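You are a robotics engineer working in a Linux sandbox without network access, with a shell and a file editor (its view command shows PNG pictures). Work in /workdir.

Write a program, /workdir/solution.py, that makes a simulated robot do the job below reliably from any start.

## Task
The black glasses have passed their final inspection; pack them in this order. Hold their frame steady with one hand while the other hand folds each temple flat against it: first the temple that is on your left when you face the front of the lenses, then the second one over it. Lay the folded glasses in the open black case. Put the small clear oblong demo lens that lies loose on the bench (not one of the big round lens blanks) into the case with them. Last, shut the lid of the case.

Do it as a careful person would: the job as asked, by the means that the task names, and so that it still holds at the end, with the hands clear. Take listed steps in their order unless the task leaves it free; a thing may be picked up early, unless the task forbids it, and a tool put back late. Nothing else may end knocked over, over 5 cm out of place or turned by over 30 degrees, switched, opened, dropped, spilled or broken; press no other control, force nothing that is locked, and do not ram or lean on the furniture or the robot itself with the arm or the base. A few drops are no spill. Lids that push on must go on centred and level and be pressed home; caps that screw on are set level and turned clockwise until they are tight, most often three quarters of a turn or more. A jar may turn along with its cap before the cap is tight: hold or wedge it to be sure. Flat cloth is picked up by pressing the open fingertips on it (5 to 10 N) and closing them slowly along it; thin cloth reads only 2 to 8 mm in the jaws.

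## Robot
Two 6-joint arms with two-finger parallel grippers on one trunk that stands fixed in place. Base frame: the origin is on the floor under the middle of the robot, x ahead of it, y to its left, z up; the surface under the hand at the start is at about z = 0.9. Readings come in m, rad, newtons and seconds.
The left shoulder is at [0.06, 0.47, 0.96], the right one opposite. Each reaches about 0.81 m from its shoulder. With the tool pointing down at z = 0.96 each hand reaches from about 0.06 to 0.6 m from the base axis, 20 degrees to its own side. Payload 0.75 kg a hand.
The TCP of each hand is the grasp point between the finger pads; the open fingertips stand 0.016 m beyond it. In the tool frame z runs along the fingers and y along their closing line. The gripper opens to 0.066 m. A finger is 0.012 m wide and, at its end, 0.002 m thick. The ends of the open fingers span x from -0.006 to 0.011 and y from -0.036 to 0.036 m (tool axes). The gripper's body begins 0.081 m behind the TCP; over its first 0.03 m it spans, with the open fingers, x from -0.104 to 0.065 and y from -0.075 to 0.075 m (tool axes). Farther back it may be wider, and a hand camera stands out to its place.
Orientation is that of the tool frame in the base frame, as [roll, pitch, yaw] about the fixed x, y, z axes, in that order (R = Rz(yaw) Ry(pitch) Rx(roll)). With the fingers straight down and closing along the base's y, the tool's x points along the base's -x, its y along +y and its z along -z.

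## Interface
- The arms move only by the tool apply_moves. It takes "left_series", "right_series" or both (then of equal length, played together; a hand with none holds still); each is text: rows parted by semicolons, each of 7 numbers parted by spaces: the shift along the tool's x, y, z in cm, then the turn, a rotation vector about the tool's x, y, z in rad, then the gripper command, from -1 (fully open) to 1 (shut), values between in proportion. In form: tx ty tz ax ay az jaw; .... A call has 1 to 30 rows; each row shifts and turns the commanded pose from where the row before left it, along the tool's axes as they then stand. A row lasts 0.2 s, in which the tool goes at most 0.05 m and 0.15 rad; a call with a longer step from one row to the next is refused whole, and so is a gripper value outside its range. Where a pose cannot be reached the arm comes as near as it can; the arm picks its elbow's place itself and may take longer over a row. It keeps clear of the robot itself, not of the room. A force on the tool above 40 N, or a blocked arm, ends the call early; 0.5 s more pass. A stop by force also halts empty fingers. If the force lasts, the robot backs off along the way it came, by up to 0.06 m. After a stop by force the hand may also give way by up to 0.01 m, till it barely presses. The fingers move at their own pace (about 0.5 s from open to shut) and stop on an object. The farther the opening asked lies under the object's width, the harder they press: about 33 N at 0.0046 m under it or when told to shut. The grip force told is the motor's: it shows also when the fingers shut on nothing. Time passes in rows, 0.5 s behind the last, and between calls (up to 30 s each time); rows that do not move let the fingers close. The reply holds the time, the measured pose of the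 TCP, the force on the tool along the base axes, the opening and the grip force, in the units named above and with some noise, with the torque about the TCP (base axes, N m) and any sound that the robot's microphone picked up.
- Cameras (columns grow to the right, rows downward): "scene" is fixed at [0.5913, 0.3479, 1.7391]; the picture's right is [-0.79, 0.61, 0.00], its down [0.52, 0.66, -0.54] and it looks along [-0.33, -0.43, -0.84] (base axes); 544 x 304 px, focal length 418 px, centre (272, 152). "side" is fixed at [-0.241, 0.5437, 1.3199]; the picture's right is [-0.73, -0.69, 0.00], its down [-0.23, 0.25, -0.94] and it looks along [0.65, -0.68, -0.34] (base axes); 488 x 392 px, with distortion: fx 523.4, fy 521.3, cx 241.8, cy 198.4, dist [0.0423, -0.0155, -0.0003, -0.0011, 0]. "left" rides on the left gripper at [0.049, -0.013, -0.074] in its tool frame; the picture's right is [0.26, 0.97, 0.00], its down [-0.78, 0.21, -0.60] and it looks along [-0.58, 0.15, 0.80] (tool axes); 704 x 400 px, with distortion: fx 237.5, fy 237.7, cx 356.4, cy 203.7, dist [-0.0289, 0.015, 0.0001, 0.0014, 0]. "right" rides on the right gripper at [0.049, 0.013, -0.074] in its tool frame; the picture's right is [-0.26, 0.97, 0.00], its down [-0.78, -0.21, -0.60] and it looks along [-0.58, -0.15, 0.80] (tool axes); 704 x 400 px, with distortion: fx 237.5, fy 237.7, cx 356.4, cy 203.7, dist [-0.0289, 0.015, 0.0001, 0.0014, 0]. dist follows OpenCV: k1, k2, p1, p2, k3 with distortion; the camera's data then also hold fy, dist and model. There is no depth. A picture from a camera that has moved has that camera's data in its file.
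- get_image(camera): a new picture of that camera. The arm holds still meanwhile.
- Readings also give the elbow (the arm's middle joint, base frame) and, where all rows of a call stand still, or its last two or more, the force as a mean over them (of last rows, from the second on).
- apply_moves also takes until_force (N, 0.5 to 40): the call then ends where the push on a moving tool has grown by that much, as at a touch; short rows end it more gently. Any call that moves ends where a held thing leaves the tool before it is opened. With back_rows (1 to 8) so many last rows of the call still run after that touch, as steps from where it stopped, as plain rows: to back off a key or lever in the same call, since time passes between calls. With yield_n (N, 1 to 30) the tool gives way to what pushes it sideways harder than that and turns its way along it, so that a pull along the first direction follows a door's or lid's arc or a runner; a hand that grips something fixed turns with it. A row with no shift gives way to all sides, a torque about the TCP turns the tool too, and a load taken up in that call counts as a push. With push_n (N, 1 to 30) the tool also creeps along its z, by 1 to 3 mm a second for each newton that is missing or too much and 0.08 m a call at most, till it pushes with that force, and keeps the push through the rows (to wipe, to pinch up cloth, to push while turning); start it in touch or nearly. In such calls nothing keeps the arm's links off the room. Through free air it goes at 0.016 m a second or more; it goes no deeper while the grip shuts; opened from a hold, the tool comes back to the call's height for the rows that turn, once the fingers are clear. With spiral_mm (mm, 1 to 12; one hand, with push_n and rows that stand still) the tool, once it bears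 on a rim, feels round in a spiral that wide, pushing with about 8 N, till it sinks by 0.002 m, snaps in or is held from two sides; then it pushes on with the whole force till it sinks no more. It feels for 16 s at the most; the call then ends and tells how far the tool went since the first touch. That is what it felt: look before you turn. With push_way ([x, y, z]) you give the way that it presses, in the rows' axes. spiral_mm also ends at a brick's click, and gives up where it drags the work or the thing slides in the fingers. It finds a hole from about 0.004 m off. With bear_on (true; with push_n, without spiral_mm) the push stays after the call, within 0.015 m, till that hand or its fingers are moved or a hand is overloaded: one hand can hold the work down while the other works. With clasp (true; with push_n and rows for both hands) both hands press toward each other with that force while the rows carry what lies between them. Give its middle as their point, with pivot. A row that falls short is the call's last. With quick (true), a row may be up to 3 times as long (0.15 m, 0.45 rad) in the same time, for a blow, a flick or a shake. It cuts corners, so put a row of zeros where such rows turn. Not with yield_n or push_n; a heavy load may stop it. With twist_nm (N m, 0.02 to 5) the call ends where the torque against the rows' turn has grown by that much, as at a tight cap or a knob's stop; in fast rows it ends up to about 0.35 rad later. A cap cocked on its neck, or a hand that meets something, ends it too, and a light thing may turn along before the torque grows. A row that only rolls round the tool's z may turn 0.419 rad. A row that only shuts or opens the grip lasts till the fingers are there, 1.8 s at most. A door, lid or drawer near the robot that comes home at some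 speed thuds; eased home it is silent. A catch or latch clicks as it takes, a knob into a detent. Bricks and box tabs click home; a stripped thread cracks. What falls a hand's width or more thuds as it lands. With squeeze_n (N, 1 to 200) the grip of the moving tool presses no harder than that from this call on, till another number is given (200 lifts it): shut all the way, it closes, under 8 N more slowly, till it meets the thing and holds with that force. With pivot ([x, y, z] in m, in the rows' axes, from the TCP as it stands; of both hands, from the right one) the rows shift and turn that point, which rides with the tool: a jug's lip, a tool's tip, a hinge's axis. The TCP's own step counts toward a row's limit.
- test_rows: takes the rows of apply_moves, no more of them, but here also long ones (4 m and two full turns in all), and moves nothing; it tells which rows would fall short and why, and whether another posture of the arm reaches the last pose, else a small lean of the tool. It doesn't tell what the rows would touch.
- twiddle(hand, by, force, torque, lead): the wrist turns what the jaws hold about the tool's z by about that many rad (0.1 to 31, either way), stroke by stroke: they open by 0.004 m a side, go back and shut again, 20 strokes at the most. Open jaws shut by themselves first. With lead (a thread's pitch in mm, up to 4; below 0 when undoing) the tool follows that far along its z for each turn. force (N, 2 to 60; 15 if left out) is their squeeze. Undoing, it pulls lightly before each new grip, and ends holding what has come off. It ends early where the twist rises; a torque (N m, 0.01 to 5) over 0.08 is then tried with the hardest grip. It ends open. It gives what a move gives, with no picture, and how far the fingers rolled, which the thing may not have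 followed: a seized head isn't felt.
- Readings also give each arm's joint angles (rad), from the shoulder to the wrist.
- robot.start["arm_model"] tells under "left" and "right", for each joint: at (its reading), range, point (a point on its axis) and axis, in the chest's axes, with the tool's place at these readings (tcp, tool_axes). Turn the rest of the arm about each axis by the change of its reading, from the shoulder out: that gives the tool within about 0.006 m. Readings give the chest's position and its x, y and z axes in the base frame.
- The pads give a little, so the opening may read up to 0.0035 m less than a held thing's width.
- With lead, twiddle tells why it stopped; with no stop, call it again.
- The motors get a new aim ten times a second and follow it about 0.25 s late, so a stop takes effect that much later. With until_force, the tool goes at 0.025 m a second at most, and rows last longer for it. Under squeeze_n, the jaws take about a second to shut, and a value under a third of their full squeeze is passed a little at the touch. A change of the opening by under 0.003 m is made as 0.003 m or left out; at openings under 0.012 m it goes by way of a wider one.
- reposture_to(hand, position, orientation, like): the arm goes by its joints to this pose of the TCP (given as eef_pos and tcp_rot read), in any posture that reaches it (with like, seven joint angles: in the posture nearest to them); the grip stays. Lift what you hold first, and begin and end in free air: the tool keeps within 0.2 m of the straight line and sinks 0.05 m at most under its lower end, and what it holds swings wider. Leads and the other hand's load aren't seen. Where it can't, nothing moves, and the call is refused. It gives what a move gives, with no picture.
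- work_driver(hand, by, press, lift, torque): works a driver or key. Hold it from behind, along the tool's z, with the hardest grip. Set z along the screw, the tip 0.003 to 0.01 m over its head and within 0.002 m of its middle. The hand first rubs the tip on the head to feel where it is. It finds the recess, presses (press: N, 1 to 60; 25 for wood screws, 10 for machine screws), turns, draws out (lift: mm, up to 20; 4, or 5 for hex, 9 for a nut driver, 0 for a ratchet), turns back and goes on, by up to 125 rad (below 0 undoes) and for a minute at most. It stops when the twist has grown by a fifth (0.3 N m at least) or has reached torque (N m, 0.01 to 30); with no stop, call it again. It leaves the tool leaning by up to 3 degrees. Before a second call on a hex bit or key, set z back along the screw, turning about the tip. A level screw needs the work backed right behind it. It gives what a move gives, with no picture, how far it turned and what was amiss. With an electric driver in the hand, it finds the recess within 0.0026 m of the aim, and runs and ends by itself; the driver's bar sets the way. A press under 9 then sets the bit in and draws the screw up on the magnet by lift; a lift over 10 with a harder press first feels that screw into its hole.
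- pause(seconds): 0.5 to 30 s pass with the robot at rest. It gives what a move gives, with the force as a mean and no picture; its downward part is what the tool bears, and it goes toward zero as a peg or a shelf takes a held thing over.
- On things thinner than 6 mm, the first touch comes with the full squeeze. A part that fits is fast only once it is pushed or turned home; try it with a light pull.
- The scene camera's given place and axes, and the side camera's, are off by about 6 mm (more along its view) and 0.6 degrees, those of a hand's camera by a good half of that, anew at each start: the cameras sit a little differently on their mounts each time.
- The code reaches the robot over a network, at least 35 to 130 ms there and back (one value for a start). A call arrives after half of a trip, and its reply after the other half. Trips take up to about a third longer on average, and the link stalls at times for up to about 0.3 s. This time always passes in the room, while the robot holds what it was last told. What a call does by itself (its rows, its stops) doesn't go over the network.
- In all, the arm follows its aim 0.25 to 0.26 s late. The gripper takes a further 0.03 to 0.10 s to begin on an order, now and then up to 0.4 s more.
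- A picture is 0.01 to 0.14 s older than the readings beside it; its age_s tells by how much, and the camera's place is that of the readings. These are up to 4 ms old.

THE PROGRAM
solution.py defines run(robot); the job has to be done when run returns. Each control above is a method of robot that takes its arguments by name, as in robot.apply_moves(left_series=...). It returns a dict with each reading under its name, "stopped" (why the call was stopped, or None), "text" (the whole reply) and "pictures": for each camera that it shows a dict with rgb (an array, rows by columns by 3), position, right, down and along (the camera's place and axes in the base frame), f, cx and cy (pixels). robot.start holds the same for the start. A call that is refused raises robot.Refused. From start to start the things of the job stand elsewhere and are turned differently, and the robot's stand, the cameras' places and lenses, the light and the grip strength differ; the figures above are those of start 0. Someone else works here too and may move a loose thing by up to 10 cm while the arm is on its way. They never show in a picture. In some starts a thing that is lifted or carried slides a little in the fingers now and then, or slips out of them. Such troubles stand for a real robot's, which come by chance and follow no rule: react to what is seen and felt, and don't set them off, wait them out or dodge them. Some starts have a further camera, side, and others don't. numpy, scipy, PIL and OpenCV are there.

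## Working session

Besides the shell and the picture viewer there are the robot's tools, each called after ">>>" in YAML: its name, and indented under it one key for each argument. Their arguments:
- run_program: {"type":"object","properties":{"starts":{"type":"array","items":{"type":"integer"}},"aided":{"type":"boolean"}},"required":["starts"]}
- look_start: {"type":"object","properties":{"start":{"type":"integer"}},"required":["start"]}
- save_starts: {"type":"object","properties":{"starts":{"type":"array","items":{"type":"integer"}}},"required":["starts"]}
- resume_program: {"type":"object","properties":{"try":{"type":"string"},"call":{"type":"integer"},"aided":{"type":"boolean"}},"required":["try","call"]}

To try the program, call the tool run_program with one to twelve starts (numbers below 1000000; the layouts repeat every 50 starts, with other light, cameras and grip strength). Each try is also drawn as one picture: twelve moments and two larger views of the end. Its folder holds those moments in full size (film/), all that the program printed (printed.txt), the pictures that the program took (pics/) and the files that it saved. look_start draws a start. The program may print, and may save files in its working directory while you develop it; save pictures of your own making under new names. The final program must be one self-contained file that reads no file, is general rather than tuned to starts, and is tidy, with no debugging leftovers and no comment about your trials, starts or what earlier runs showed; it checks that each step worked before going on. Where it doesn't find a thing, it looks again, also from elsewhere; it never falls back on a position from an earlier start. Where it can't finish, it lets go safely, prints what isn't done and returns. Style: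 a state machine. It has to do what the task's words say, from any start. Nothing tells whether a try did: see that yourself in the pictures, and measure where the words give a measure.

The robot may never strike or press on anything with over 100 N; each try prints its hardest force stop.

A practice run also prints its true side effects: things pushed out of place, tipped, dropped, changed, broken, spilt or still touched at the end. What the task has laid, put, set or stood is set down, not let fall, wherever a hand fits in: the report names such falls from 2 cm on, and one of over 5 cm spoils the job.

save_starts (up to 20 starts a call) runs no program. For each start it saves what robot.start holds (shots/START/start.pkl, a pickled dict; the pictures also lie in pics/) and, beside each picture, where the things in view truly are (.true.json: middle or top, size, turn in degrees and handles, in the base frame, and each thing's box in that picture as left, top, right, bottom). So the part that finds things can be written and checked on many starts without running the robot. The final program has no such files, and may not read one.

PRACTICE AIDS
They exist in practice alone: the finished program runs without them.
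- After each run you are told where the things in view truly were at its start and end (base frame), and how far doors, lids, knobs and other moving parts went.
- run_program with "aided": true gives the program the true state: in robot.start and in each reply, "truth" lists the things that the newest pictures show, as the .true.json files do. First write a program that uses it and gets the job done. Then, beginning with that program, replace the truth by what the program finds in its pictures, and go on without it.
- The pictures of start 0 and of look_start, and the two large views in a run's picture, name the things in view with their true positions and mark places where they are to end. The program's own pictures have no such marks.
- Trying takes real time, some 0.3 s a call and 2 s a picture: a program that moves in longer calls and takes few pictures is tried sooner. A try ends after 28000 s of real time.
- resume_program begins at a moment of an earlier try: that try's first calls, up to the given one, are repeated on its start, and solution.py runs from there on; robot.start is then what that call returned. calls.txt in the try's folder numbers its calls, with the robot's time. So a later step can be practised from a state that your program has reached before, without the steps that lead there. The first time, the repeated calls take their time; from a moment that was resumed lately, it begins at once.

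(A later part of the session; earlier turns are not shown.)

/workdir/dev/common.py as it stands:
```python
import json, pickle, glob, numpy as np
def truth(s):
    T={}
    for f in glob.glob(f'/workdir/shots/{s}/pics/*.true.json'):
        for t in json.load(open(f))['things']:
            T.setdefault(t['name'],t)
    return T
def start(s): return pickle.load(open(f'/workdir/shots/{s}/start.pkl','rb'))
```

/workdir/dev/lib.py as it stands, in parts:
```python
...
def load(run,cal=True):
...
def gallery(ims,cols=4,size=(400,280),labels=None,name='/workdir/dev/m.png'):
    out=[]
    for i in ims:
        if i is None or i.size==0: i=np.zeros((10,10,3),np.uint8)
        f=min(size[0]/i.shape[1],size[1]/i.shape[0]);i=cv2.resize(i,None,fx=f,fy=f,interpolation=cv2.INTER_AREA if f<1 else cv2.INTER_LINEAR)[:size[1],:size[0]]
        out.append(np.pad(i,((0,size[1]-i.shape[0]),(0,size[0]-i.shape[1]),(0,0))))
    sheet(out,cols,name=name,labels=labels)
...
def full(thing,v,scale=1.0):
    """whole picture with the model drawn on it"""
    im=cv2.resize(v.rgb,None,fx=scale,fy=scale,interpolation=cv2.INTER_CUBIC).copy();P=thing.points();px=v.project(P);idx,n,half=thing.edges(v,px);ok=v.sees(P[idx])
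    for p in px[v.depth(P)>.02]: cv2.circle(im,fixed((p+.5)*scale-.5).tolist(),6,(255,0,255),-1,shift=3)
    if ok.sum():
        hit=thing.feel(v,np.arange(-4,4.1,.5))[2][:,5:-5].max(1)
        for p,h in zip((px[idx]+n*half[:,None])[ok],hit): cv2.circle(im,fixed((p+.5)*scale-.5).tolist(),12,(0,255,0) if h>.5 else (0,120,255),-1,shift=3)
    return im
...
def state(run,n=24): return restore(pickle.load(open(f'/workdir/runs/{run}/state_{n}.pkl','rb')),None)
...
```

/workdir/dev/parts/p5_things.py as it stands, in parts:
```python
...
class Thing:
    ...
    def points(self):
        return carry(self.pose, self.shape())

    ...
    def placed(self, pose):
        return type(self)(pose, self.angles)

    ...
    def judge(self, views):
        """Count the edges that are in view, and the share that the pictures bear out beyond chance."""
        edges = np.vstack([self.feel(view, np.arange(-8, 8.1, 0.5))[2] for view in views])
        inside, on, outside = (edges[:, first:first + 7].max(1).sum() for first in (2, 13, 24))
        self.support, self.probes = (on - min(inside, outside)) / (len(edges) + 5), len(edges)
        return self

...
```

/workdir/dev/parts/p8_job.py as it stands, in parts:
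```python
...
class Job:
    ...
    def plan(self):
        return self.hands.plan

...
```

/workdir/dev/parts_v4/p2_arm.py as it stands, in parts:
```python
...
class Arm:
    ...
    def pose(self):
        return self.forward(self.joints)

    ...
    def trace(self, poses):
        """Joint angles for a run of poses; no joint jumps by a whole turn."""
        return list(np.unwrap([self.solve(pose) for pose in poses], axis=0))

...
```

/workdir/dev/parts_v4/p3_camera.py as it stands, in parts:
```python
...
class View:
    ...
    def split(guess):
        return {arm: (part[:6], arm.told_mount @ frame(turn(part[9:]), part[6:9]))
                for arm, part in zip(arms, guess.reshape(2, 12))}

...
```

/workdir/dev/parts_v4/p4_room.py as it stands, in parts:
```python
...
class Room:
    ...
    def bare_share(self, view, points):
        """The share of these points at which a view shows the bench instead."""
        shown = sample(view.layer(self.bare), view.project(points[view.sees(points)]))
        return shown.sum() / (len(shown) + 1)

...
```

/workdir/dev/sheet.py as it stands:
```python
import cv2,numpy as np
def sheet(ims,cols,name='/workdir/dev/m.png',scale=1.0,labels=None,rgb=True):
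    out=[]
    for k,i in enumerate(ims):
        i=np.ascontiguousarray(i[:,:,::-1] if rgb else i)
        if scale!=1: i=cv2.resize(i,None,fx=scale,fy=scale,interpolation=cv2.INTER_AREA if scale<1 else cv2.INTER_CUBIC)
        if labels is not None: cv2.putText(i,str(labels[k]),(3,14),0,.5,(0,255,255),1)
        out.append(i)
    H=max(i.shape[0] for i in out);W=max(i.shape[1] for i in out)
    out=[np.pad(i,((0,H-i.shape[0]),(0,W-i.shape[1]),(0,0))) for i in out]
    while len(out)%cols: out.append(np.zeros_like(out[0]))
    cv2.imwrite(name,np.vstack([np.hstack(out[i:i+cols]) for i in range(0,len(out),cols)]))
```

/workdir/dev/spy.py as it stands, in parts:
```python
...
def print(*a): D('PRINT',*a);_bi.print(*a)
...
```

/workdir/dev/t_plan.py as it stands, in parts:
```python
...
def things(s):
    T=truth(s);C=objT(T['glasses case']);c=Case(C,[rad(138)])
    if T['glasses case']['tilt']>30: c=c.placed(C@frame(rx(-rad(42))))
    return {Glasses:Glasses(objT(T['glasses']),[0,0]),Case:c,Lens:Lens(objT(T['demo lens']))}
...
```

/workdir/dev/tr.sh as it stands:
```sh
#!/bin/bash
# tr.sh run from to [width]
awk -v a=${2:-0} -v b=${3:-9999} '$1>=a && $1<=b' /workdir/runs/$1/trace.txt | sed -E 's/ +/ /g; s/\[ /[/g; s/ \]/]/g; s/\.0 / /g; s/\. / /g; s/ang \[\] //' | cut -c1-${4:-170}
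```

>>> run_program:
  starts: [37,38,24,27,28,18,14,19]
  aided: true

```text
start 37: the program ran to its end; ended at 307 s after 187 calls; force stops 0; side effects: none; picture: runs/027_start37/film.png
truly, at the start (base frame, m): glasses middle [0.275, -0.036, 0.918], turned -94.0 degrees; left temple middle [0.35, 0.029, 0.907], turned to 0.0 degrees (shut 0.0, open 89.0); right temple middle [0.342, -0.11, 0.907], turned to 0.0 degrees (shut 0.0, open 89.0); black glasses case top [0.394, 0.224, 0.903], turned -174.0 degrees; demo lens middle [0.378, -0.211, 0.902], turned -154.0 degrees; glasses case middle [0.394, 0.222, 0.915], turned -174.0 degrees; black case lid middle [0.402, 0.147, 0.946], turned to 138.0 degrees (shut 0.0, open 138.0); order card middle [0.541, -0.467, 1.148], turned -89.0 degrees; lens cloth middle [0.362, -0.575, 0.901], its own corners [[0.35, -0.501, 0.903], [0.298, -0.615, 0.902], [0.373, -0.647, 0.903], [0.423, -0.534, 0.9]], 97% lying open; used lens block middle [0.434, -0.605, 0.904], turned -90.0 degrees; spray button middle [0.57, 0.114, 0.982], slid to -0.0 (shut 0.0, open 0.005); lens spray middle [0.57, 0.114, 0.938], turned -90.0 degrees; lens envelope middle [0.548, 0.022, 0.9], turned -92.0 degrees; lid middle [0.656, 0.05, 1.037], turned -82.0 degrees; precision screwdriver middle [0.609, 0.072, 0.904], turned -29.0 degrees; rinse bottle middle [0.656, 0.05, 0.97], turned -82.0 degrees
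truly, at the end (base frame, m): glasses middle [0.395, 0.236, 0.921], turned -175.0 degrees; left temple middle [0.398, 0.226, 0.91], turned to 89.0 degrees (shut 0.0, open 89.0); right temple middle [0.394, 0.221, 0.91], turned to 85.1 degrees (shut 0.0, open 89.0); black glasses case top [0.393, 0.228, 0.903], turned -175.0 degrees; demo lens middle [0.395, 0.209, 0.911], turned -173.0 degrees; glasses case middle [0.394, 0.226, 0.915], turned -175.0 degrees; black case lid middle [0.394, 0.227, 0.944], turned to 0.2 degrees (shut 0.0, open 138.0); lens cloth middle [0.362, -0.575, 0.901], its own corners [[0.35, -0.501, 0.903], [0.298, -0.615, 0.902], [0.373, -0.647, 0.903], [0.423, -0.534, 0.9]], 97% lying open; order card middle [0.541, -0.467, 1.148], turned -89.0 degrees; paper towel middle [0.467, 0.641, 0.902], its own corners [[0.383, 0.753, 0.904], [0.374, 0.535, 0.901], [0.55, 0.527, 0.9], [0.56, 0.746, 0.9]], 100% lying open; spray button middle [0.57, 0.114, 0.982], slid to -0.0 (shut 0.0, open 0.005); lens spray middle [0.57, 0.114, 0.938], turned -90.0 degrees
truly, parts that move: left temple turns from 0 (shut) to 89 (open) degrees: 0 at the start, 0 to 89 on the way, 89 at the end; right temple turns from 0 (shut) to 89 (open) degrees: 0 at the start, 0 to 85.2 on the way, 85.1 at the end; black case lid turns from 0 (shut) to 138 (open) degrees: 138 at the start, 0.2 to 138 on the way, 0.2 at the end; spray button slides from 0 (shut) to 5 (open) mm: -0 at the start, -0 to -0 on the way, -0 at the end; pliers handle turns from 0 (shut) to 30 (open) degrees: 0 at the start, 0 to 0 on the way, 0 at the end
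SET_DOWN: a move was cut short: stopped in row 4 (right hand): the held thing left the tool; the commanded pose is now the measured one
RECOVER: lost track of the demo lens: slipped out of the fingers
The glasses and the lens are packed.

start 38: the program ran to its end; ended at 424 s after 244 calls; force stops 0; side effects: none; picture: runs/027_start38/film.png
truly, at the start (base frame, m): glasses middle [0.456, -0.127, 0.918], turned -107.0 degrees; left temple middle [0.544, -0.081, 0.907], turned to 0.0 degrees (shut 0.0, open 89.0); right temple middle [0.504, -0.215, 0.907], turned to 0.0 degrees (shut 0.0, open 89.0); black glasses case top [0.556, 0.182, 0.903], turned -163.0 degrees; demo lens middle [0.517, -0.291, 0.902], turned -158.0 degrees; glasses case middle [0.557, 0.18, 0.915], turned -163.0 degrees; black case lid middle [0.579, 0.108, 0.946], turned to 138.0 degrees (shut 0.0, open 138.0)
truly, at the end (base frame, m): glasses middle [0.572, 0.187, 0.921], turned 15.0 degrees; left temple middle [0.567, 0.196, 0.91], turned to 88.9 degrees (shut 0.0, open 89.0); right temple middle [0.57, 0.202, 0.91], turned to 84.8 degrees (shut 0.0, open 89.0); black glasses case top [0.565, 0.198, 0.903], turned -165.0 degrees; demo lens middle [0.562, 0.211, 0.911], turned -163.0 degrees; glasses case middle [0.566, 0.197, 0.915], turned -165.0 degrees; black case lid middle [0.566, 0.197, 0.944], turned to 0.2 degrees (shut 0.0, open 138.0); paper towel middle [0.567, 0.54, 0.902], its own corners [[0.483, 0.653, 0.904], [0.474, 0.435, 0.901], [0.651, 0.427, 0.9], [0.66, 0.646, 0.9]], 100% lying open; lens cloth middle [0.462, -0.675, 0.901], its own corners [[0.45, -0.601, 0.903], [0.398, -0.715, 0.902], [0.473, -0.747, 0.903], [0.522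, -0.634, 0.9]], 97% lying open
truly, parts that move: left temple turns from 0 (shut) to 89 (open) degrees: 0 at the start, 0 to 89 on the way, 88.9 at the end; right temple turns from 0 (shut) to 89 (open) degrees: 0 at the start, 0 to 85.2 on the way, 84.8 at the end; black case lid turns from 0 (shut) to 138 (open) degrees: 138 at the start, 0.2 to 138 on the way, 0.2 at the end; spray button slides from 0 (shut) to 5 (open) mm: -0 at the start, -0 to -0 on the way, -0 at the end; pliers handle turns from 0 (shut) to 30 (open) degrees: 0 at the start, 0 to 0 on the way, 0 at the end; edger window slides from 0 (shut) to 200 (open) mm: -0 at the start, -0 to -0 on the way, -0 at the end
STOW_GLASSES: lost track of the case: seen elsewhere
The glasses and the lens are packed.

start 24: the program ran to its end; ended at 344 s after 211 calls; force stops 0; side effects: none; picture: runs/027_start24/film.png
truly, at the start (base frame, m): glasses middle [0.373, -0.046, 0.918], turned -64.0 degrees; left temple middle [0.406, 0.048, 0.907], turned to 0.0 degrees (shut 0.0, open 89.0); right temple middle [0.468, -0.077, 0.907], turned to 0.0 degrees (shut 0.0, open 89.0); black glasses case top [0.374, 0.155, 0.903], turned -26.0 degrees; demo lens middle [0.439, -0.201, 0.902], turned 81.0 degrees; glasses case middle [0.375, 0.156, 0.915], turned -26.0 degrees; black case lid middle [0.408, 0.224, 0.946], turned to 138.0 degrees (shut 0.0, open 138.0); order card middle [0.591, -0.467, 1.148], turned -89.0 degrees; lens cloth middle [0.412, -0.575, 0.901], its own corners [[0.4, -0.501, 0.903], [0.348, -0.615, 0.902], [0.423, -0.647, 0.903], [0.473, -0.534, 0.9]], 97% lying open; used lens block middle [0.484, -0.605, 0.904], turned -90.0 degrees; spray button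 middle [0.62, 0.114, 0.982], slid to -0.0 (shut 0.0, open 0.005); lens spray middle [0.62, 0.114, 0.938], turned -90.0 degrees; lens envelope middle [0.598, 0.022, 0.9], turned -92.0 degrees
truly, at the end (base frame, m): glasses middle [0.37, 0.138, 0.921], turned -25.0 degrees; left temple middle [0.373, 0.148, 0.91], turned to 89.0 degrees (shut 0.0, open 89.0); right temple middle [0.379, 0.151, 0.91], turned to 84.4 degrees (shut 0.0, open 89.0); black glasses case top [0.373, 0.148, 0.903], turned -26.0 degrees; demo lens middle [0.382, 0.163, 0.911], turned 157.0 degrees; glasses case middle [0.373, 0.149, 0.915], turned -26.0 degrees; black case lid middle [0.393, 0.189, 0.971], turned to 79.4 degrees (shut 0.0, open 138.0); lens cloth middle [0.412, -0.575, 0.901], its own corners [[0.4, -0.501, 0.903], [0.348, -0.615, 0.902], [0.423, -0.647, 0.903], [0.473, -0.534, 0.9]], 97% lying open; order card middle [0.591, -0.467, 1.148], turned -89.0 degrees; used lens block middle [0.484, -0.605, 0.904], turned -90.0 degrees; paper towel middle [0.517, 0.641, 0.902], its own corners [[0.433, 0.753, 0.904], [0.424, 0.535, 0.901], [0.6, 0.527, 0.9], [0.61, 0.746, 0.9]], 100% lying open
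truly, parts that move: left temple turns from 0 (shut) to 89 (open) degrees: 0 at the start, 0 to 89 on the way, 89 at the end; right temple turns from 0 (shut) to 89 (open) degrees: 0 at the start, 0 to 84.5 on the way, 84.4 at the end; black case lid turns from 0 (shut) to 138 (open) degrees: 138 at the start, 79.4 to 138 on the way, 79.4 at the end; spray button slides from 0 (shut) to 5 (open) mm: -0 at the start, -0 to -0 on the way, -0 at the end; pliers handle turns from 0 (shut) to 30 (open) degrees: 0 at the start, 0 to 0 on the way, 0 at the end
SHUT_LID: lost track of the case: not seen in place
SHUT_LID: lost track of the case: not seen in place
SHUT_LID: lost track of the case: not seen in place
SHUT_LID: lost track of the case: not seen in place
SHUT_LID: lost track of the case: not seen in place
Not done: shutting the lid.

start 27: the program ran to its end; ended at 358 s after 226 calls; force stops 0; side effects: none; picture: runs/027_start27/film.png
truly, at the start (base frame, m): glasses middle [0.412, -0.075, 0.918], turned -97.0 degrees; left temple middle [0.491, -0.014, 0.907], turned to 0.0 degrees (shut 0.0, open 89.0); right temple middle [0.475, -0.153, 0.907], turned to 0.0 degrees (shut 0.0, open 89.0); black glasses case top [0.465, 0.168, 0.903], turned -30.0 degrees; demo lens middle [0.489, -0.303, 0.902], turned -17.0 degrees; glasses case middle [0.466, 0.169, 0.915], turned -30.0 degrees; black case lid middle [0.503, 0.235, 0.946], turned to 138.0 degrees (shut 0.0, open 138.0); spray button middle [0.67, 0.064, 0.982], slid to -0.0 (shut 0.0, open 0.005)
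truly, at the end (base frame, m): glasses middle [0.462, 0.177, 0.921], turned 152.0 degrees; left temple middle [0.459, 0.167, 0.91], turned to 89.0 degrees (shut 0.0, open 89.0); right temple middle [0.453, 0.165, 0.91], turned to 85.2 degrees (shut 0.0, open 89.0); black glasses case top [0.463, 0.164, 0.903], turned -30.0 degrees; demo lens middle [0.457, 0.152, 0.911], turned -26.0 degrees; glasses case middle [0.464, 0.165, 0.915], turned -30.0 degrees; black case lid middle [0.463, 0.165, 0.944], turned to 0.2 degrees (shut 0.0, open 138.0); lens cloth middle [0.462, -0.625, 0.901], its own corners [[0.45, -0.551, 0.903], [0.398, -0.665, 0.902], [0.473, -0.697, 0.903], [0.522, -0.584, 0.9]], 97% lying open; order card middle [0.641, -0.517, 1.148], turned -89.0 degrees; paper towel middle [0.567, 0.59, 0.902], its own corners [[0.483, 0.703, 0.904], [0.474, 0.485, 0.901], [0.651, 0.477, 0.9], [0.66, 0.696, 0.9]], 100% lying open
truly, parts that move: left temple turns from 0 (shut) to 89 (open) degrees: 0 at the start, 0 to 89 on the way, 89 at the end; right temple turns from 0 (shut) to 89 (open) degrees: 0 at the start, 0 to 85.2 on the way, 85.2 at the end; black case lid turns from 0 (shut) to 138 (open) degrees: 138 at the start, 0.2 to 138 on the way, 0.2 at the end; spray button slides from 0 (shut) to 5 (open) mm: -0 at the start, -0 to -0 on the way, -0 at the end; pliers handle turns from 0 (shut) to 30 (open) degrees: 0 at the start, 0 to 0 on the way, 0 at the end; edger window slides from 0 (shut) to 200 (open) mm: -0 at the start, -0 to -0 on the way, -0 at the end
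FOLD_FIRST: a move was cut short: stopped in row 11 (left hand): the held thing left the tool; the commanded pose is now the measured one
RECOVER: lost track of the glasses: slipped out of the fingers
The glasses and the lens are packed.

start 28: the program ran to its end; ended at 296 s after 173 calls; force stops 0; side effects: none; picture: runs/027_start28/film.png
truly, at the start (base frame, m): glasses middle [0.312, -0.017, 0.918], turned -127.0 degrees; left temple middle [0.411, -0.005, 0.907], turned to 0.0 degrees (shut 0.0, open 89.0); right temple middle [0.326, -0.116, 0.907], turned to 0.0 degrees (shut 0.0, open 89.0); black glasses case top [0.418, 0.156, 0.903], turned 4.0 degrees; demo lens middle [0.359, -0.255, 0.902], turned 67.0 degrees; glasses case middle [0.418, 0.158, 0.915], turned 4.0 degrees; black case lid middle [0.413, 0.233, 0.946], turned to 138.0 degrees (shut 0.0, open 138.0); spray button middle [0.57, 0.114, 0.982], slid to -0.0 (shut 0.0, open 0.005); lens spray middle [0.57, 0.114, 0.938], turned -90.0 degrees; lens envelope middle [0.547, -0.07, 0.9], turned -91.0 degrees; lens envelope middle [0.548, 0.022, 0.9], turned -92.0 degrees; lid middle [0.656, 0.05, 1.037], turned -82.0 degrees; precision screwdriver middle [0.609, 0.072, 0.904], turned -29.0 degrees; rinse bottle middle [0.656, 0.05, 0.97], turned -82.0 degrees
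truly, at the end (base frame, m): glasses middle [0.416, 0.139, 0.921], turned 4.0 degrees; left temple middle [0.413, 0.149, 0.91], turned to 89.0 degrees (shut 0.0, open 89.0); right temple middle [0.417, 0.154, 0.91], turned to 85.1 degrees (shut 0.0, open 89.0); black glasses case top [0.418, 0.152, 0.903], turned 4.0 degrees; demo lens middle [0.416, 0.168, 0.91], turned 7.0 degrees; glasses case middle [0.418, 0.153, 0.915], turned 4.0 degrees; black case lid middle [0.418, 0.153, 0.944], turned to 0.2 degrees (shut 0.0, open 138.0); lens cloth middle [0.362, -0.575, 0.901], its own corners [[0.35, -0.501, 0.903], [0.298, -0.615, 0.902], [0.373, -0.647, 0.903], [0.423, -0.534, 0.9]], 97% lying open; order card middle [0.541, -0.467, 1.148], turned -89.0 degrees; paper towel middle [0.467, 0.641, 0.902], its own corners [[0.383, 0.753, 0.904], [0.374, 0.535, 0.901], [0.55, 0.527, 0.9], [0.56, 0.746, 0.9]], 100% lying open; spray button middle [0.57, 0.114, 0.982], slid to -0.0 (shut 0.0, open 0.005); lens spray middle [0.57, 0.114, 0.938], turned -90.0 degrees
truly, parts that move: left temple turns from 0 (shut) to 89 (open) degrees: 0 at the start, 0 to 89 on the way, 89 at the end; right temple turns from 0 (shut) to 89 (open) degrees: 0 at the start, 0 to 85.2 on the way, 85.1 at the end; black case lid turns from 0 (shut) to 138 (open) degrees: 138 at the start, 0.2 to 138 on the way, 0.2 at the end; spray button slides from 0 (shut) to 5 (open) mm: -0 at the start, -0 to -0 on the way, -0 at the end; pliers handle turns from 0 (shut) to 30 (open) degrees: 0 at the start, 0 to 0 on the way, 0 at the end; edger window slides from 0 (shut) to 200 (open) mm: -0 at the start, -0 to -0 on the way, -0 at the end
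The glasses and the lens are packed.

start 18: the program ran to its end; ended at 293 s after 168 calls; force stops 0; side effects: none; picture: runs/027_start18/film.png
truly, at the start (base frame, m): glasses middle [0.358, -0.014, 0.918], turned -87.0 degrees; left temple middle [0.425, 0.06, 0.907], turned to 0.0 degrees (shut 0.0, open 89.0); right temple middle [0.433, -0.08, 0.907], turned to 0.0 degrees (shut 0.0, open 89.0); black glasses case top [0.493, 0.163, 0.903], turned 49.0 degrees; demo lens middle [0.483, -0.188, 0.902], turned -157.0 degrees; glasses case middle [0.492, 0.164, 0.915], turned 49.0 degrees; black case lid middle [0.435, 0.214, 0.946], turned to 138.0 degrees (shut 0.0, open 138.0); spray button middle [0.67, 0.114, 0.982], slid to -0.0 (shut 0.0, open 0.005); lens spray middle [0.67, 0.114, 0.938], turned -90.0 degrees
truly, at the end (base frame, m): glasses middle [0.503, 0.152, 0.921], turned 50.0 degrees; left temple middle [0.494, 0.157, 0.91], turned to 89.0 degrees (shut 0.0, open 89.0); right temple middle [0.494, 0.163, 0.91], turned to 85.2 degrees (shut 0.0, open 89.0); black glasses case top [0.494, 0.162, 0.903], turned 49.0 degrees; demo lens middle [0.483, 0.171, 0.91], turned 52.0 degrees; glasses case middle [0.493, 0.163, 0.915], turned 49.0 degrees; black case lid middle [0.493, 0.162, 0.944], turned to 0.2 degrees (shut 0.0, open 138.0); lens cloth middle [0.462, -0.575, 0.901], its own corners [[0.45, -0.501, 0.903], [0.398, -0.615, 0.902], [0.473, -0.647, 0.903], [0.523, -0.534, 0.9]], 97% lying open; order card middle [0.641, -0.467, 1.148], turned -89.0 degrees; used lens block middle [0.534, -0.605, 0.904], turned -90.0 degrees
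truly, parts that move: left temple turns from 0 (shut) to 89 (open) degrees: 0 at the start, 0 to 89 on the way, 89 at the end; right temple turns from 0 (shut) to 89 (open) degrees: 0 at the start, 0 to 85.2 on the way, 85.2 at the end; black case lid turns from 0 (shut) to 138 (open) degrees: 138 at the start, 0.2 to 138 on the way, 0.2 at the end; spray button slides from 0 (shut) to 5 (open) mm: -0 at the start, -0 to -0 on the way, -0 at the end; pliers handle turns from 0 (shut) to 30 (open) degrees: 0 at the start, 0 to 0 on the way, 0 at the end
The glasses and the lens are packed.

start 14: the program ran to its end; ended at 293 s after 173 calls; force stops 0; side effects: none; picture: runs/027_start14/film.png
truly, at the start (base frame, m): glasses middle [0.295, -0.096, 0.918], turned -94.0 degrees; left temple middle [0.37, -0.031, 0.907], turned to 0.0 degrees (shut 0.0, open 89.0); right temple middle [0.361, -0.171, 0.907], turned to 0.0 degrees (shut 0.0, open 89.0); black glasses case top [0.376, 0.2, 0.903], turned 63.0 degrees; demo lens middle [0.398, -0.357, 0.902], turned 54.0 degrees; glasses case middle [0.375, 0.201, 0.915], turned 63.0 degrees; black case lid middle [0.307, 0.235, 0.946], turned to 138.0 degrees (shut 0.0, open 138.0); spray button middle [0.57, 0.014, 0.982], slid to -0.0 (shut 0.0, open 0.005); lens envelope middle [0.547, -0.17, 0.9], turned -92.0 degrees; lens envelope middle [0.548, -0.078, 0.9], turned -92.0 degrees; lens spray middle [0.57, 0.014, 0.938], turned -90.0 degrees; lid middle [0.656, -0.05, 1.037], turned -82.0 degrees; rinse bottle middle [0.656, -0.05, 0.97], turned -82.0 degrees; precision screwdriver middle [0.609, -0.028, 0.904], turned -29.0 degrees
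truly, at the end (base frame, m): glasses middle [0.379, 0.192, 0.921], turned 60.0 degrees; left temple middle [0.369, 0.195, 0.91], turned to 89.0 degrees (shut 0.0, open 89.0); right temple middle [0.367, 0.201, 0.91], turned to 85.2 degrees (shut 0.0, open 89.0); black glasses case top [0.372, 0.2, 0.903], turned 62.0 degrees; demo lens middle [0.356, 0.207, 0.911], turned -117.0 degrees; glasses case middle [0.37, 0.201, 0.915], turned 62.0 degrees; black case lid middle [0.371, 0.2, 0.944], turned to 0.2 degrees (shut 0.0, open 138.0); paper towel middle [0.467, 0.54, 0.902], its own corners [[0.383, 0.653, 0.904], [0.374, 0.435, 0.901], [0.551, 0.427, 0.9], [0.56, 0.646, 0.9]], 100% lying open; order card middle [0.541, -0.567, 1.148], turned -89.0 degrees; lens cloth middle [0.362, -0.675, 0.901], its own corners [[0.35, -0.601, 0.903], [0.298, -0.715, 0.902], [0.373, -0.747, 0.903], [0.422, -0.634, 0.9]], 97% lying open; lens envelope middle [0.547, -0.17, 0.9], turned -92.0 degrees; backing strip middle [0.634, -0.296, 0.9], turned -94.0 degrees; edger window middle [0.621, 0.547, 1.207], slid to -0.0 (shut 0.0, open 0.2); pliers handle middle [0.639, -0.295, 0.905], turned to 0.0 degrees (shut 0.0, open 30.0)
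truly, parts that move: left temple turns from 0 (shut) to 89 (open) degrees: 0 at the start, 0 to 89 on the way, 89 at the end; right temple turns from 0 (shut) to 89 (open) degrees: 0 at the start, 0 to 85.2 on the way, 85.2 at the end; black case lid turns from 0 (shut) to 138 (open) degrees: 138 at the start, 0.2 to 138 on the way, 0.2 at the end; spray button slides from 0 (shut) to 5 (open) mm: -0 at the start, -0 to -0 on the way, -0 at the end; pliers handle turns from 0 (shut) to 30 (open) degrees: 0 at the start, 0 to 0 on the way, 0 at the end; edger window slides from 0 (shut) to 200 (open) mm: -0 at the start, -0 to -0 on the way, -0 at the end; edger start button slides from 0 (shut) to 2 (open) mm: -0 at the start, -0 to -0 on the way, -0 at the end
The glasses and the lens are packed.

start 19: the program ran to its end; ended at 311 s after 185 calls; force stops 0; side effects: none; picture: runs/027_start19/film.png
truly, at the start (base frame, m): glasses middle [0.296, -0.111, 0.918], turned -79.0 degrees; left temple middle [0.353, -0.029, 0.907], turned to 0.0 degrees (shut 0.0, open 89.0); right temple middle [0.379, -0.167, 0.907], turned to 0.0 degrees (shut 0.0, open 89.0); black glasses case top [0.45, 0.189, 0.903], turned -26.0 degrees; demo lens middle [0.373, -0.2, 0.902], turned -30.0 degrees; glasses case middle [0.451, 0.19, 0.915], turned -26.0 degrees; black case lid middle [0.484, 0.258, 0.946], turned to 138.0 degrees (shut 0.0, open 138.0); spray button middle [0.57, 0.014, 0.982], slid to -0.0 (shut 0.0, open 0.005); lens envelope middle [0.548, -0.078, 0.9], turned -92.0 degrees; lens envelope middle [0.547, -0.17, 0.9], turned -91.0 degrees; lens spray middle [0.57, 0.014, 0.938], turned -90.0 degrees; lid middle [0.656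, -0.05, 1.037], turned -82.0 degrees; rinse bottle middle [0.656, -0.05, 0.97], turned -82.0 degrees; precision screwdriver middle [0.609, -0.028, 0.904], turned -29.0 degrees
truly, at the end (base frame, m): glasses middle [0.448, 0.169, 0.921], turned -26.0 degrees; left temple middle [0.451, 0.18, 0.91], turned to 88.9 degrees (shut 0.0, open 89.0); right temple middle [0.457, 0.182, 0.91], turned to 85.0 degrees (shut 0.0, open 89.0); black glasses case top [0.449, 0.176, 0.903], turned -25.0 degrees; demo lens middle [0.458, 0.193, 0.911], turned -25.0 degrees; glasses case middle [0.45, 0.177, 0.915], turned -25.0 degrees; black case lid middle [0.45, 0.177, 0.944], turned to 0.2 degrees (shut 0.0, open 138.0); paper towel middle [0.467, 0.541, 0.902], its own corners [[0.383, 0.653, 0.904], [0.374, 0.435, 0.901], [0.55, 0.427, 0.9], [0.56, 0.646, 0.9]], 100% lying open; order card middle [0.541, -0.567, 1.148], turned -89.0 degrees; lens cloth middle [0.362, -0.675, 0.901], its own corners [[0.35, -0.601, 0.903], [0.298, -0.715, 0.902], [0.373, -0.747, 0.903], [0.423, -0.634, 0.9]], 97% lying open; lens envelope middle [0.547, -0.17, 0.9], turned -91.0 degrees; edger window middle [0.621, 0.547, 1.207], slid to -0.0 (shut 0.0, open 0.2); backing strip middle [0.634, -0.296, 0.9], turned -94.0 degrees; pliers handle middle [0.639, -0.295, 0.905], turned to 0.0 degrees (shut 0.0, open 30.0)
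truly, parts that move: left temple turns from 0 (shut) to 89 (open) degrees: 0 at the start, 0 to 89 on the way, 88.9 at the end; right temple turns from 0 (shut) to 89 (open) degrees: 0 at the start, 0 to 85.2 on the way, 85 at the end; black case lid turns from 0 (shut) to 138 (open) degrees: 138 at the start, 0.2 to 138 on the way, 0.2 at the end; spray button slides from 0 (shut) to 5 (open) mm: -0 at the start, -0 to -0 on the way, -0 at the end; pliers handle turns from 0 (shut) to 30 (open) degrees: 0 at the start, 0 to 0 on the way, 0 at the end; edger window slides from 0 (shut) to 200 (open) mm: -0 at the start, -0 to -0 on the way, -0 at the end; edger start button slides from 0 (shut) to 2 (open) mm: -0 at the start, -0 to -0 on the way, -0 at the end
TAKE_LENS: lost track of the demo lens: seen elsewhere
The glasses and the lens are packed.
```

```bash
cd /workdir; dev/tr.sh 027_start24 135 185 170; cd dev; cat > t_x.py <<'E'
from lib import *
L,b,V=load('027_start24')
ims=[];lab=[]
for f in L['fits']:
    if f[1]=='track' and f[2]=='Case' and f[0]>135: last=f
tr=[l.split() for l in open('/workdir/runs/027_start24/trace.txt')]
ns=[int(w[0]) for w in tr if len(w)>2 and w[2]=='lose'][:2]
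for n in ns:
    k=[i for i,v in enumerate(V) if v.n==n][0]
    st=max(int(w[0]) for w in tr if len(w)>2 and w[2]=='SHUT_LID' and int(w[0])<n)
    c=state('027_start24',st).plan.things[Case]
    for v in V[k-1:k+1]:
        j=c.placed(c.pose).judge([v]);ims.append(full(c,v));lab.append('%d %.2f/%d'%(v.n,j.support,j.probes))
gallery(ims,2,(704,400),lab)
E
python3 t_x.py
```

```text
 137 224 track Case [377.8 155.3 917.4] rot [0.4 -0.3 -26.8] ang [139.3] sup 0.60/414 newest 0.70/97
 137 224 packed Glasses [2.2 -8.8 6.9] rot [-0.2 0.7 1.3] ang [89.1 85.4] 0.64
 137 224 packed Lens [2 15.7 -0.6] rot [3.9 -3.3 1.2] 0.38
 137 224 RAISE_LID cpu 29 | sses [371 145 921] y-25 t0 l 89 r 84.4 lens [384 170 911] y158 t19 case [375 156 915] y-26 t0 b 138.0
 137 224 lidgrip goal 76 shift 0.000 phi 45 cant 15
 139 230 track Case [377.9 155.3 916.3] rot [0.4 -0.1 -26.7] ang [140.4] sup 0.50/112 newest 0.50/112
 142 232 track Case [377.7 155.8 917.2] rot [0.7 0 -26.8] ang [140.6] sup 0.55/179 newest 0.57/67
 147 239 grasp left 0.0114
 157 257 lid Case [374.6 148.9 917.7] rot [0.1 0.1 -26.7] ang [80.6] sup 0.64/440
 157 257 SHUT_LID cpu 31 | sses [370 138 921] y-25 t0 l 89 r 84.4 lens [382 163 911] y157 t20 case [373 149 915] y-26 t0 b 79.4
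 159 262 track Case [374.6 148.9 917.7] rot [0.1 0.1 -26.7] ang [80.6] sup 0.64/440 newest 0.34/61
 162 265 lose Case [374.6 148.9 917.7] rot [0.1 0.1 -26.7] ang [80.6] sup 0.64/440 not seen in place
 162 265 PRINT SHUT_LID: lost track of the case: not seen in place
 162 265 RECOVER cpu 32 | sses [370 138 921] y-25 t0 l 89 r 84.4 lens [382 163 911] y157 t20 case [373 149 915] y-26 t0 b 79.4
 168 273 found Case [375.3 149.5 916.6] rot [1.5 -0.4 -26.8] ang [82.] sup 0.58/451
 168 273 SHUT_LID cpu 34 | sses [370 138 921] y-25 t0 l 89 r 84.4 lens [382 163 911] y157 t20 case [373 149 915] y-26 t0 b 79.4
 170 278 track Case [375.3 149.5 916.6] rot [1.5 -0.4 -26.8] ang [82.] sup 0.58/451 newest 0.35/62
 173 281 lose Case [375.3 149.5 916.6] rot [1.5 -0.4 -26.8] ang [82.] sup 0.58/451 not seen in place
 173 281 PRINT SHUT_LID: lost track of the case: not seen in place
 173 281 RECOVER cpu 34 | sses [370 138 921] y-25 t0 l 89 r 84.4 lens [382 163 911] y157 t20 case [373 149 915] y-26 t0 b 79.4
 179 288 found Case [375.2 149.5 916.8] rot [1.3 -0.3 -26.8] ang [81.7] sup 0.56/449
 179 288 SHUT_LID cpu 36 | sses [370 138 921] y-25 t0 l 89 r 84.4 lens [382 163 911] y157 t20 case [373 149 915] y-26 t0 b 79.4
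 181 294 track Case [375.2 149.5 916.8] rot [1.3 -0.3 -26.8] ang [81.7] sup 0.56/449 newest 0.36/63
 183 296 lose Case [375.2 149.5 916.8] rot [1.3 -0.3 -26.8] ang [81.7] sup 0.56/449 not seen in place
 183 296 PRINT SHUT_LID: lost track of the case: not seen in place
 183 296 RECOVER cpu 37 | sses [370 138 921] y-25 t0 l 89 r 84.4 lens [382 163 911] y157 t20 case [373 149 915] y-26 t0 b 79.4
```

View /workdir/dev/m.png

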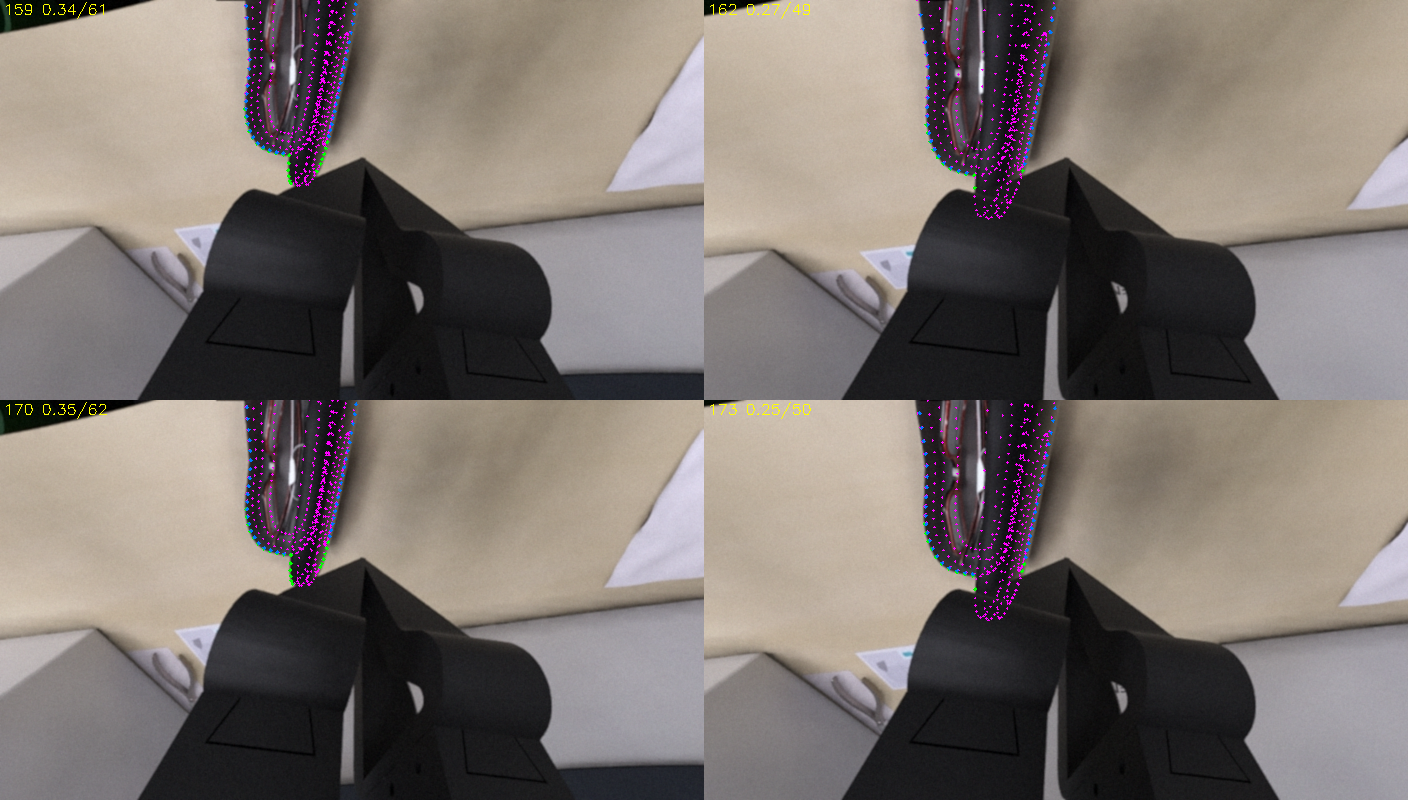

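```bash
cd /workdir/runs; echo lens in case; grep -h "packed Lens" 02[4-7]*/trace.txt | awk '{print $NF}' | sort | tr '\n' ' '; echo; echo glasses in case; grep -h "packed Glasses" 02[4-7]*/trace.txt | awk '{print $NF}' | sort | head -20| tr '\n' ' '; echo; for k in Case Glasses Lens; do echo track $k newest; grep -h "track $k" 02[4-7]*/trace.txt | awk '{print $NF}' | sort | head -16 | tr '\n' ' '; echo; echo found $k;  grep -h "found $k" 02[4-7]*/trace.txt | awk '{print $NF}' | sort | head -10 | tr '\n' ' '; echo; done; echo lid; grep -h " lid Case" 02[4-7]*/trace.txt | awk '{print $NF}' | sort | head -12 | tr '\n' ' '; echo; grep " lose " 02[4-7]*/trace.txt | sed -E 's/ +/ /g' | awk '{print $1,$2,$5,$(NF-4),$(NF-3),$(NF-2),$(NF-1),$NF}' | sed 's/.trace.txt//' ; cd ../dev; cat > t_x.py <<'E'
from lib import *
L,b,V=load('027_start24')
for st,ns in((157,(159,162)),(168,(170,173))):
    P=state('027_start24',st).plan;c=P.things[Case]
    for v in V:
        if v.n in ns: v.arm=[a for a in P.room.shade if a.side==v.arm.side][0];print(v.n,P.room.bare_share(v,c.points()),[P.room.bare_share(v,c.points()+c.pose[:3,:3]@d).round(2) for d in([.02,0,0],[-.02,0,0],[0,.02,0],[0,-.02,0],[0,.01,0])])
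E
python3 t_x.py
```

```text
lens in case
0.38 0.42 0.45 0.48 0.48 0.49 0.50 0.52 0.54 0.55 0.58 0.59 0.60 0.60 0.61 0.61 0.62 0.63 0.64 0.69 0.69 0.70 0.71 0.73 0.73 0.73 0.73 0.73 0.74 0.75 0.77 0.78 0.87 
glasses in case
0.44 0.52 0.53 0.56 0.56 0.58 0.58 0.60 0.62 0.62 0.62 0.63 0.63 0.63 0.64 0.64 0.65 0.66 0.66 0.66 
track Case newest
0.24/44 0.25/45 0.27/48 0.28/51 0.29/50 0.30/59 0.31/46 0.33/55 0.33/57 0.34/48 0.34/57 0.34/61 0.34/62 0.35/61 0.35/62 0.35/66 
found Case
0.55/216 0.55/224 0.55/227 0.56/224 0.56/449 0.56/449 0.57/447 0.57/449 0.57/871 0.58/451 
track Glasses newest
0.02/110 0.36/53 0.45/75 0.47/129 0.48/110 0.50/122 0.53/130 0.58/149 0.59/148 0.64/79 0.64/82 0.65/142 0.65/142 0.66/141 0.66/144 0.66/147 
found Glasses
0.74/1935 0.80/1093 0.80/1343 0.80/1581 0.80/455 0.81/2041 0.81/2104 0.82/1397 0.83/1237 0.83/1241 
track Lens newest
0.66/80 0.69/80 0.74/80 0.75/80 0.75/80 0.75/80 0.75/80 0.76/80 0.76/80 0.77/80 0.77/80 0.78/80 0.78/80 0.78/80 0.78/80 0.79/80 
found Lens
0.39/366 0.49/542 0.49/644 0.50/408 0.51/406 0.51/634 0.52/352 0.53/390 0.53/486 0.53/682 
lid
0.00/0 0.00/0 0.00/0 0.00/0 0.00/0 0.00/0 0.00/0 0.00/0 0.00/0 0.00/0 0.00/0 0.00/0 
024_start11: 121 Lens [] sup 0.49/48 seen elsewhere
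024_start13: 95 Lens [] sup 0.82/72 seen elsewhere
024_start14: 87 Lens 0.80/80 not seen in place
024_start14: 172 Case 0.48/260 not seen in place
024_start14: 183 Case 0.55/216 not seen in place
024_start14: 193 Case 0.55/224 not seen in place
024_start18: 137 Lens slipped out of the fingers
024_start18: 212 Case 0.71/206 not seen in place
024_start18: 220 Case 0.56/224 not seen in place
024_start20: 168 Lens not seen in the case
025_start25: 112 Lens [] sup 0.85/76 seen elsewhere
025_start27: 74 Case [130.9] sup 0.68/147 seen elsewhere
025_start27: 181 Case 0.62/434 not seen in place
025_start27: 191 Case 0.65/424 not seen in place
025_start27: 202 Case 0.66/422 not seen in place
025_start27: 217 Case 0.64/424 not seen in place
025_start28: 94 Lens slipped out of the fingers
025_start28: 104 Lens [] sup 0.83/54 seen elsewhere
025_start28: 130 Lens slipped out of the fingers
026_start31: 97 Lens [] sup 0.84/64 seen elsewhere
026_start32: 98 Lens slipped out of the fingers
026_start35: 97 Lens slipped out of the fingers
026_start38: 58 Glasses slipped out of the fingers
027_start19: 95 Lens [] sup 0.86/80 seen elsewhere
027_start24: 162 Case 0.64/440 not seen in place
027_start24: 173 Case 0.58/451 not seen in place
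027_start24: 183 Case 0.56/449 not seen in place
027_start24: 193 Case 0.57/447 not seen in place
027_start24: 204 Case 0.56/449 not seen in place
027_start27: 41 Glasses slipped out of the fingers
027_start37: 106 Lens slipped out of the fingers
027_start38: 97 Case [138.5] sup 0.69/148 seen elsewhere
159 0.07145443 [np.float32(0.16), np.float32(0.07), np.float32(0.41), np.float32(0.21), np.float32(0.14)]
162 0.058043644 [np.float32(0.12), np.float32(0.05), np.float32(0.35), np.float32(0.18), np.float32(0.1)]
170 0.11003273 [np.float32(0.17), np.float32(0.1), np.float32(0.45), np.float32(0.21), np.float32(0.17)]
173 0.08152909 [np.float32(0.13), np.float32(0.07), np.float32(0.4), np.float32(0.18), np.float32(0.13)]
```

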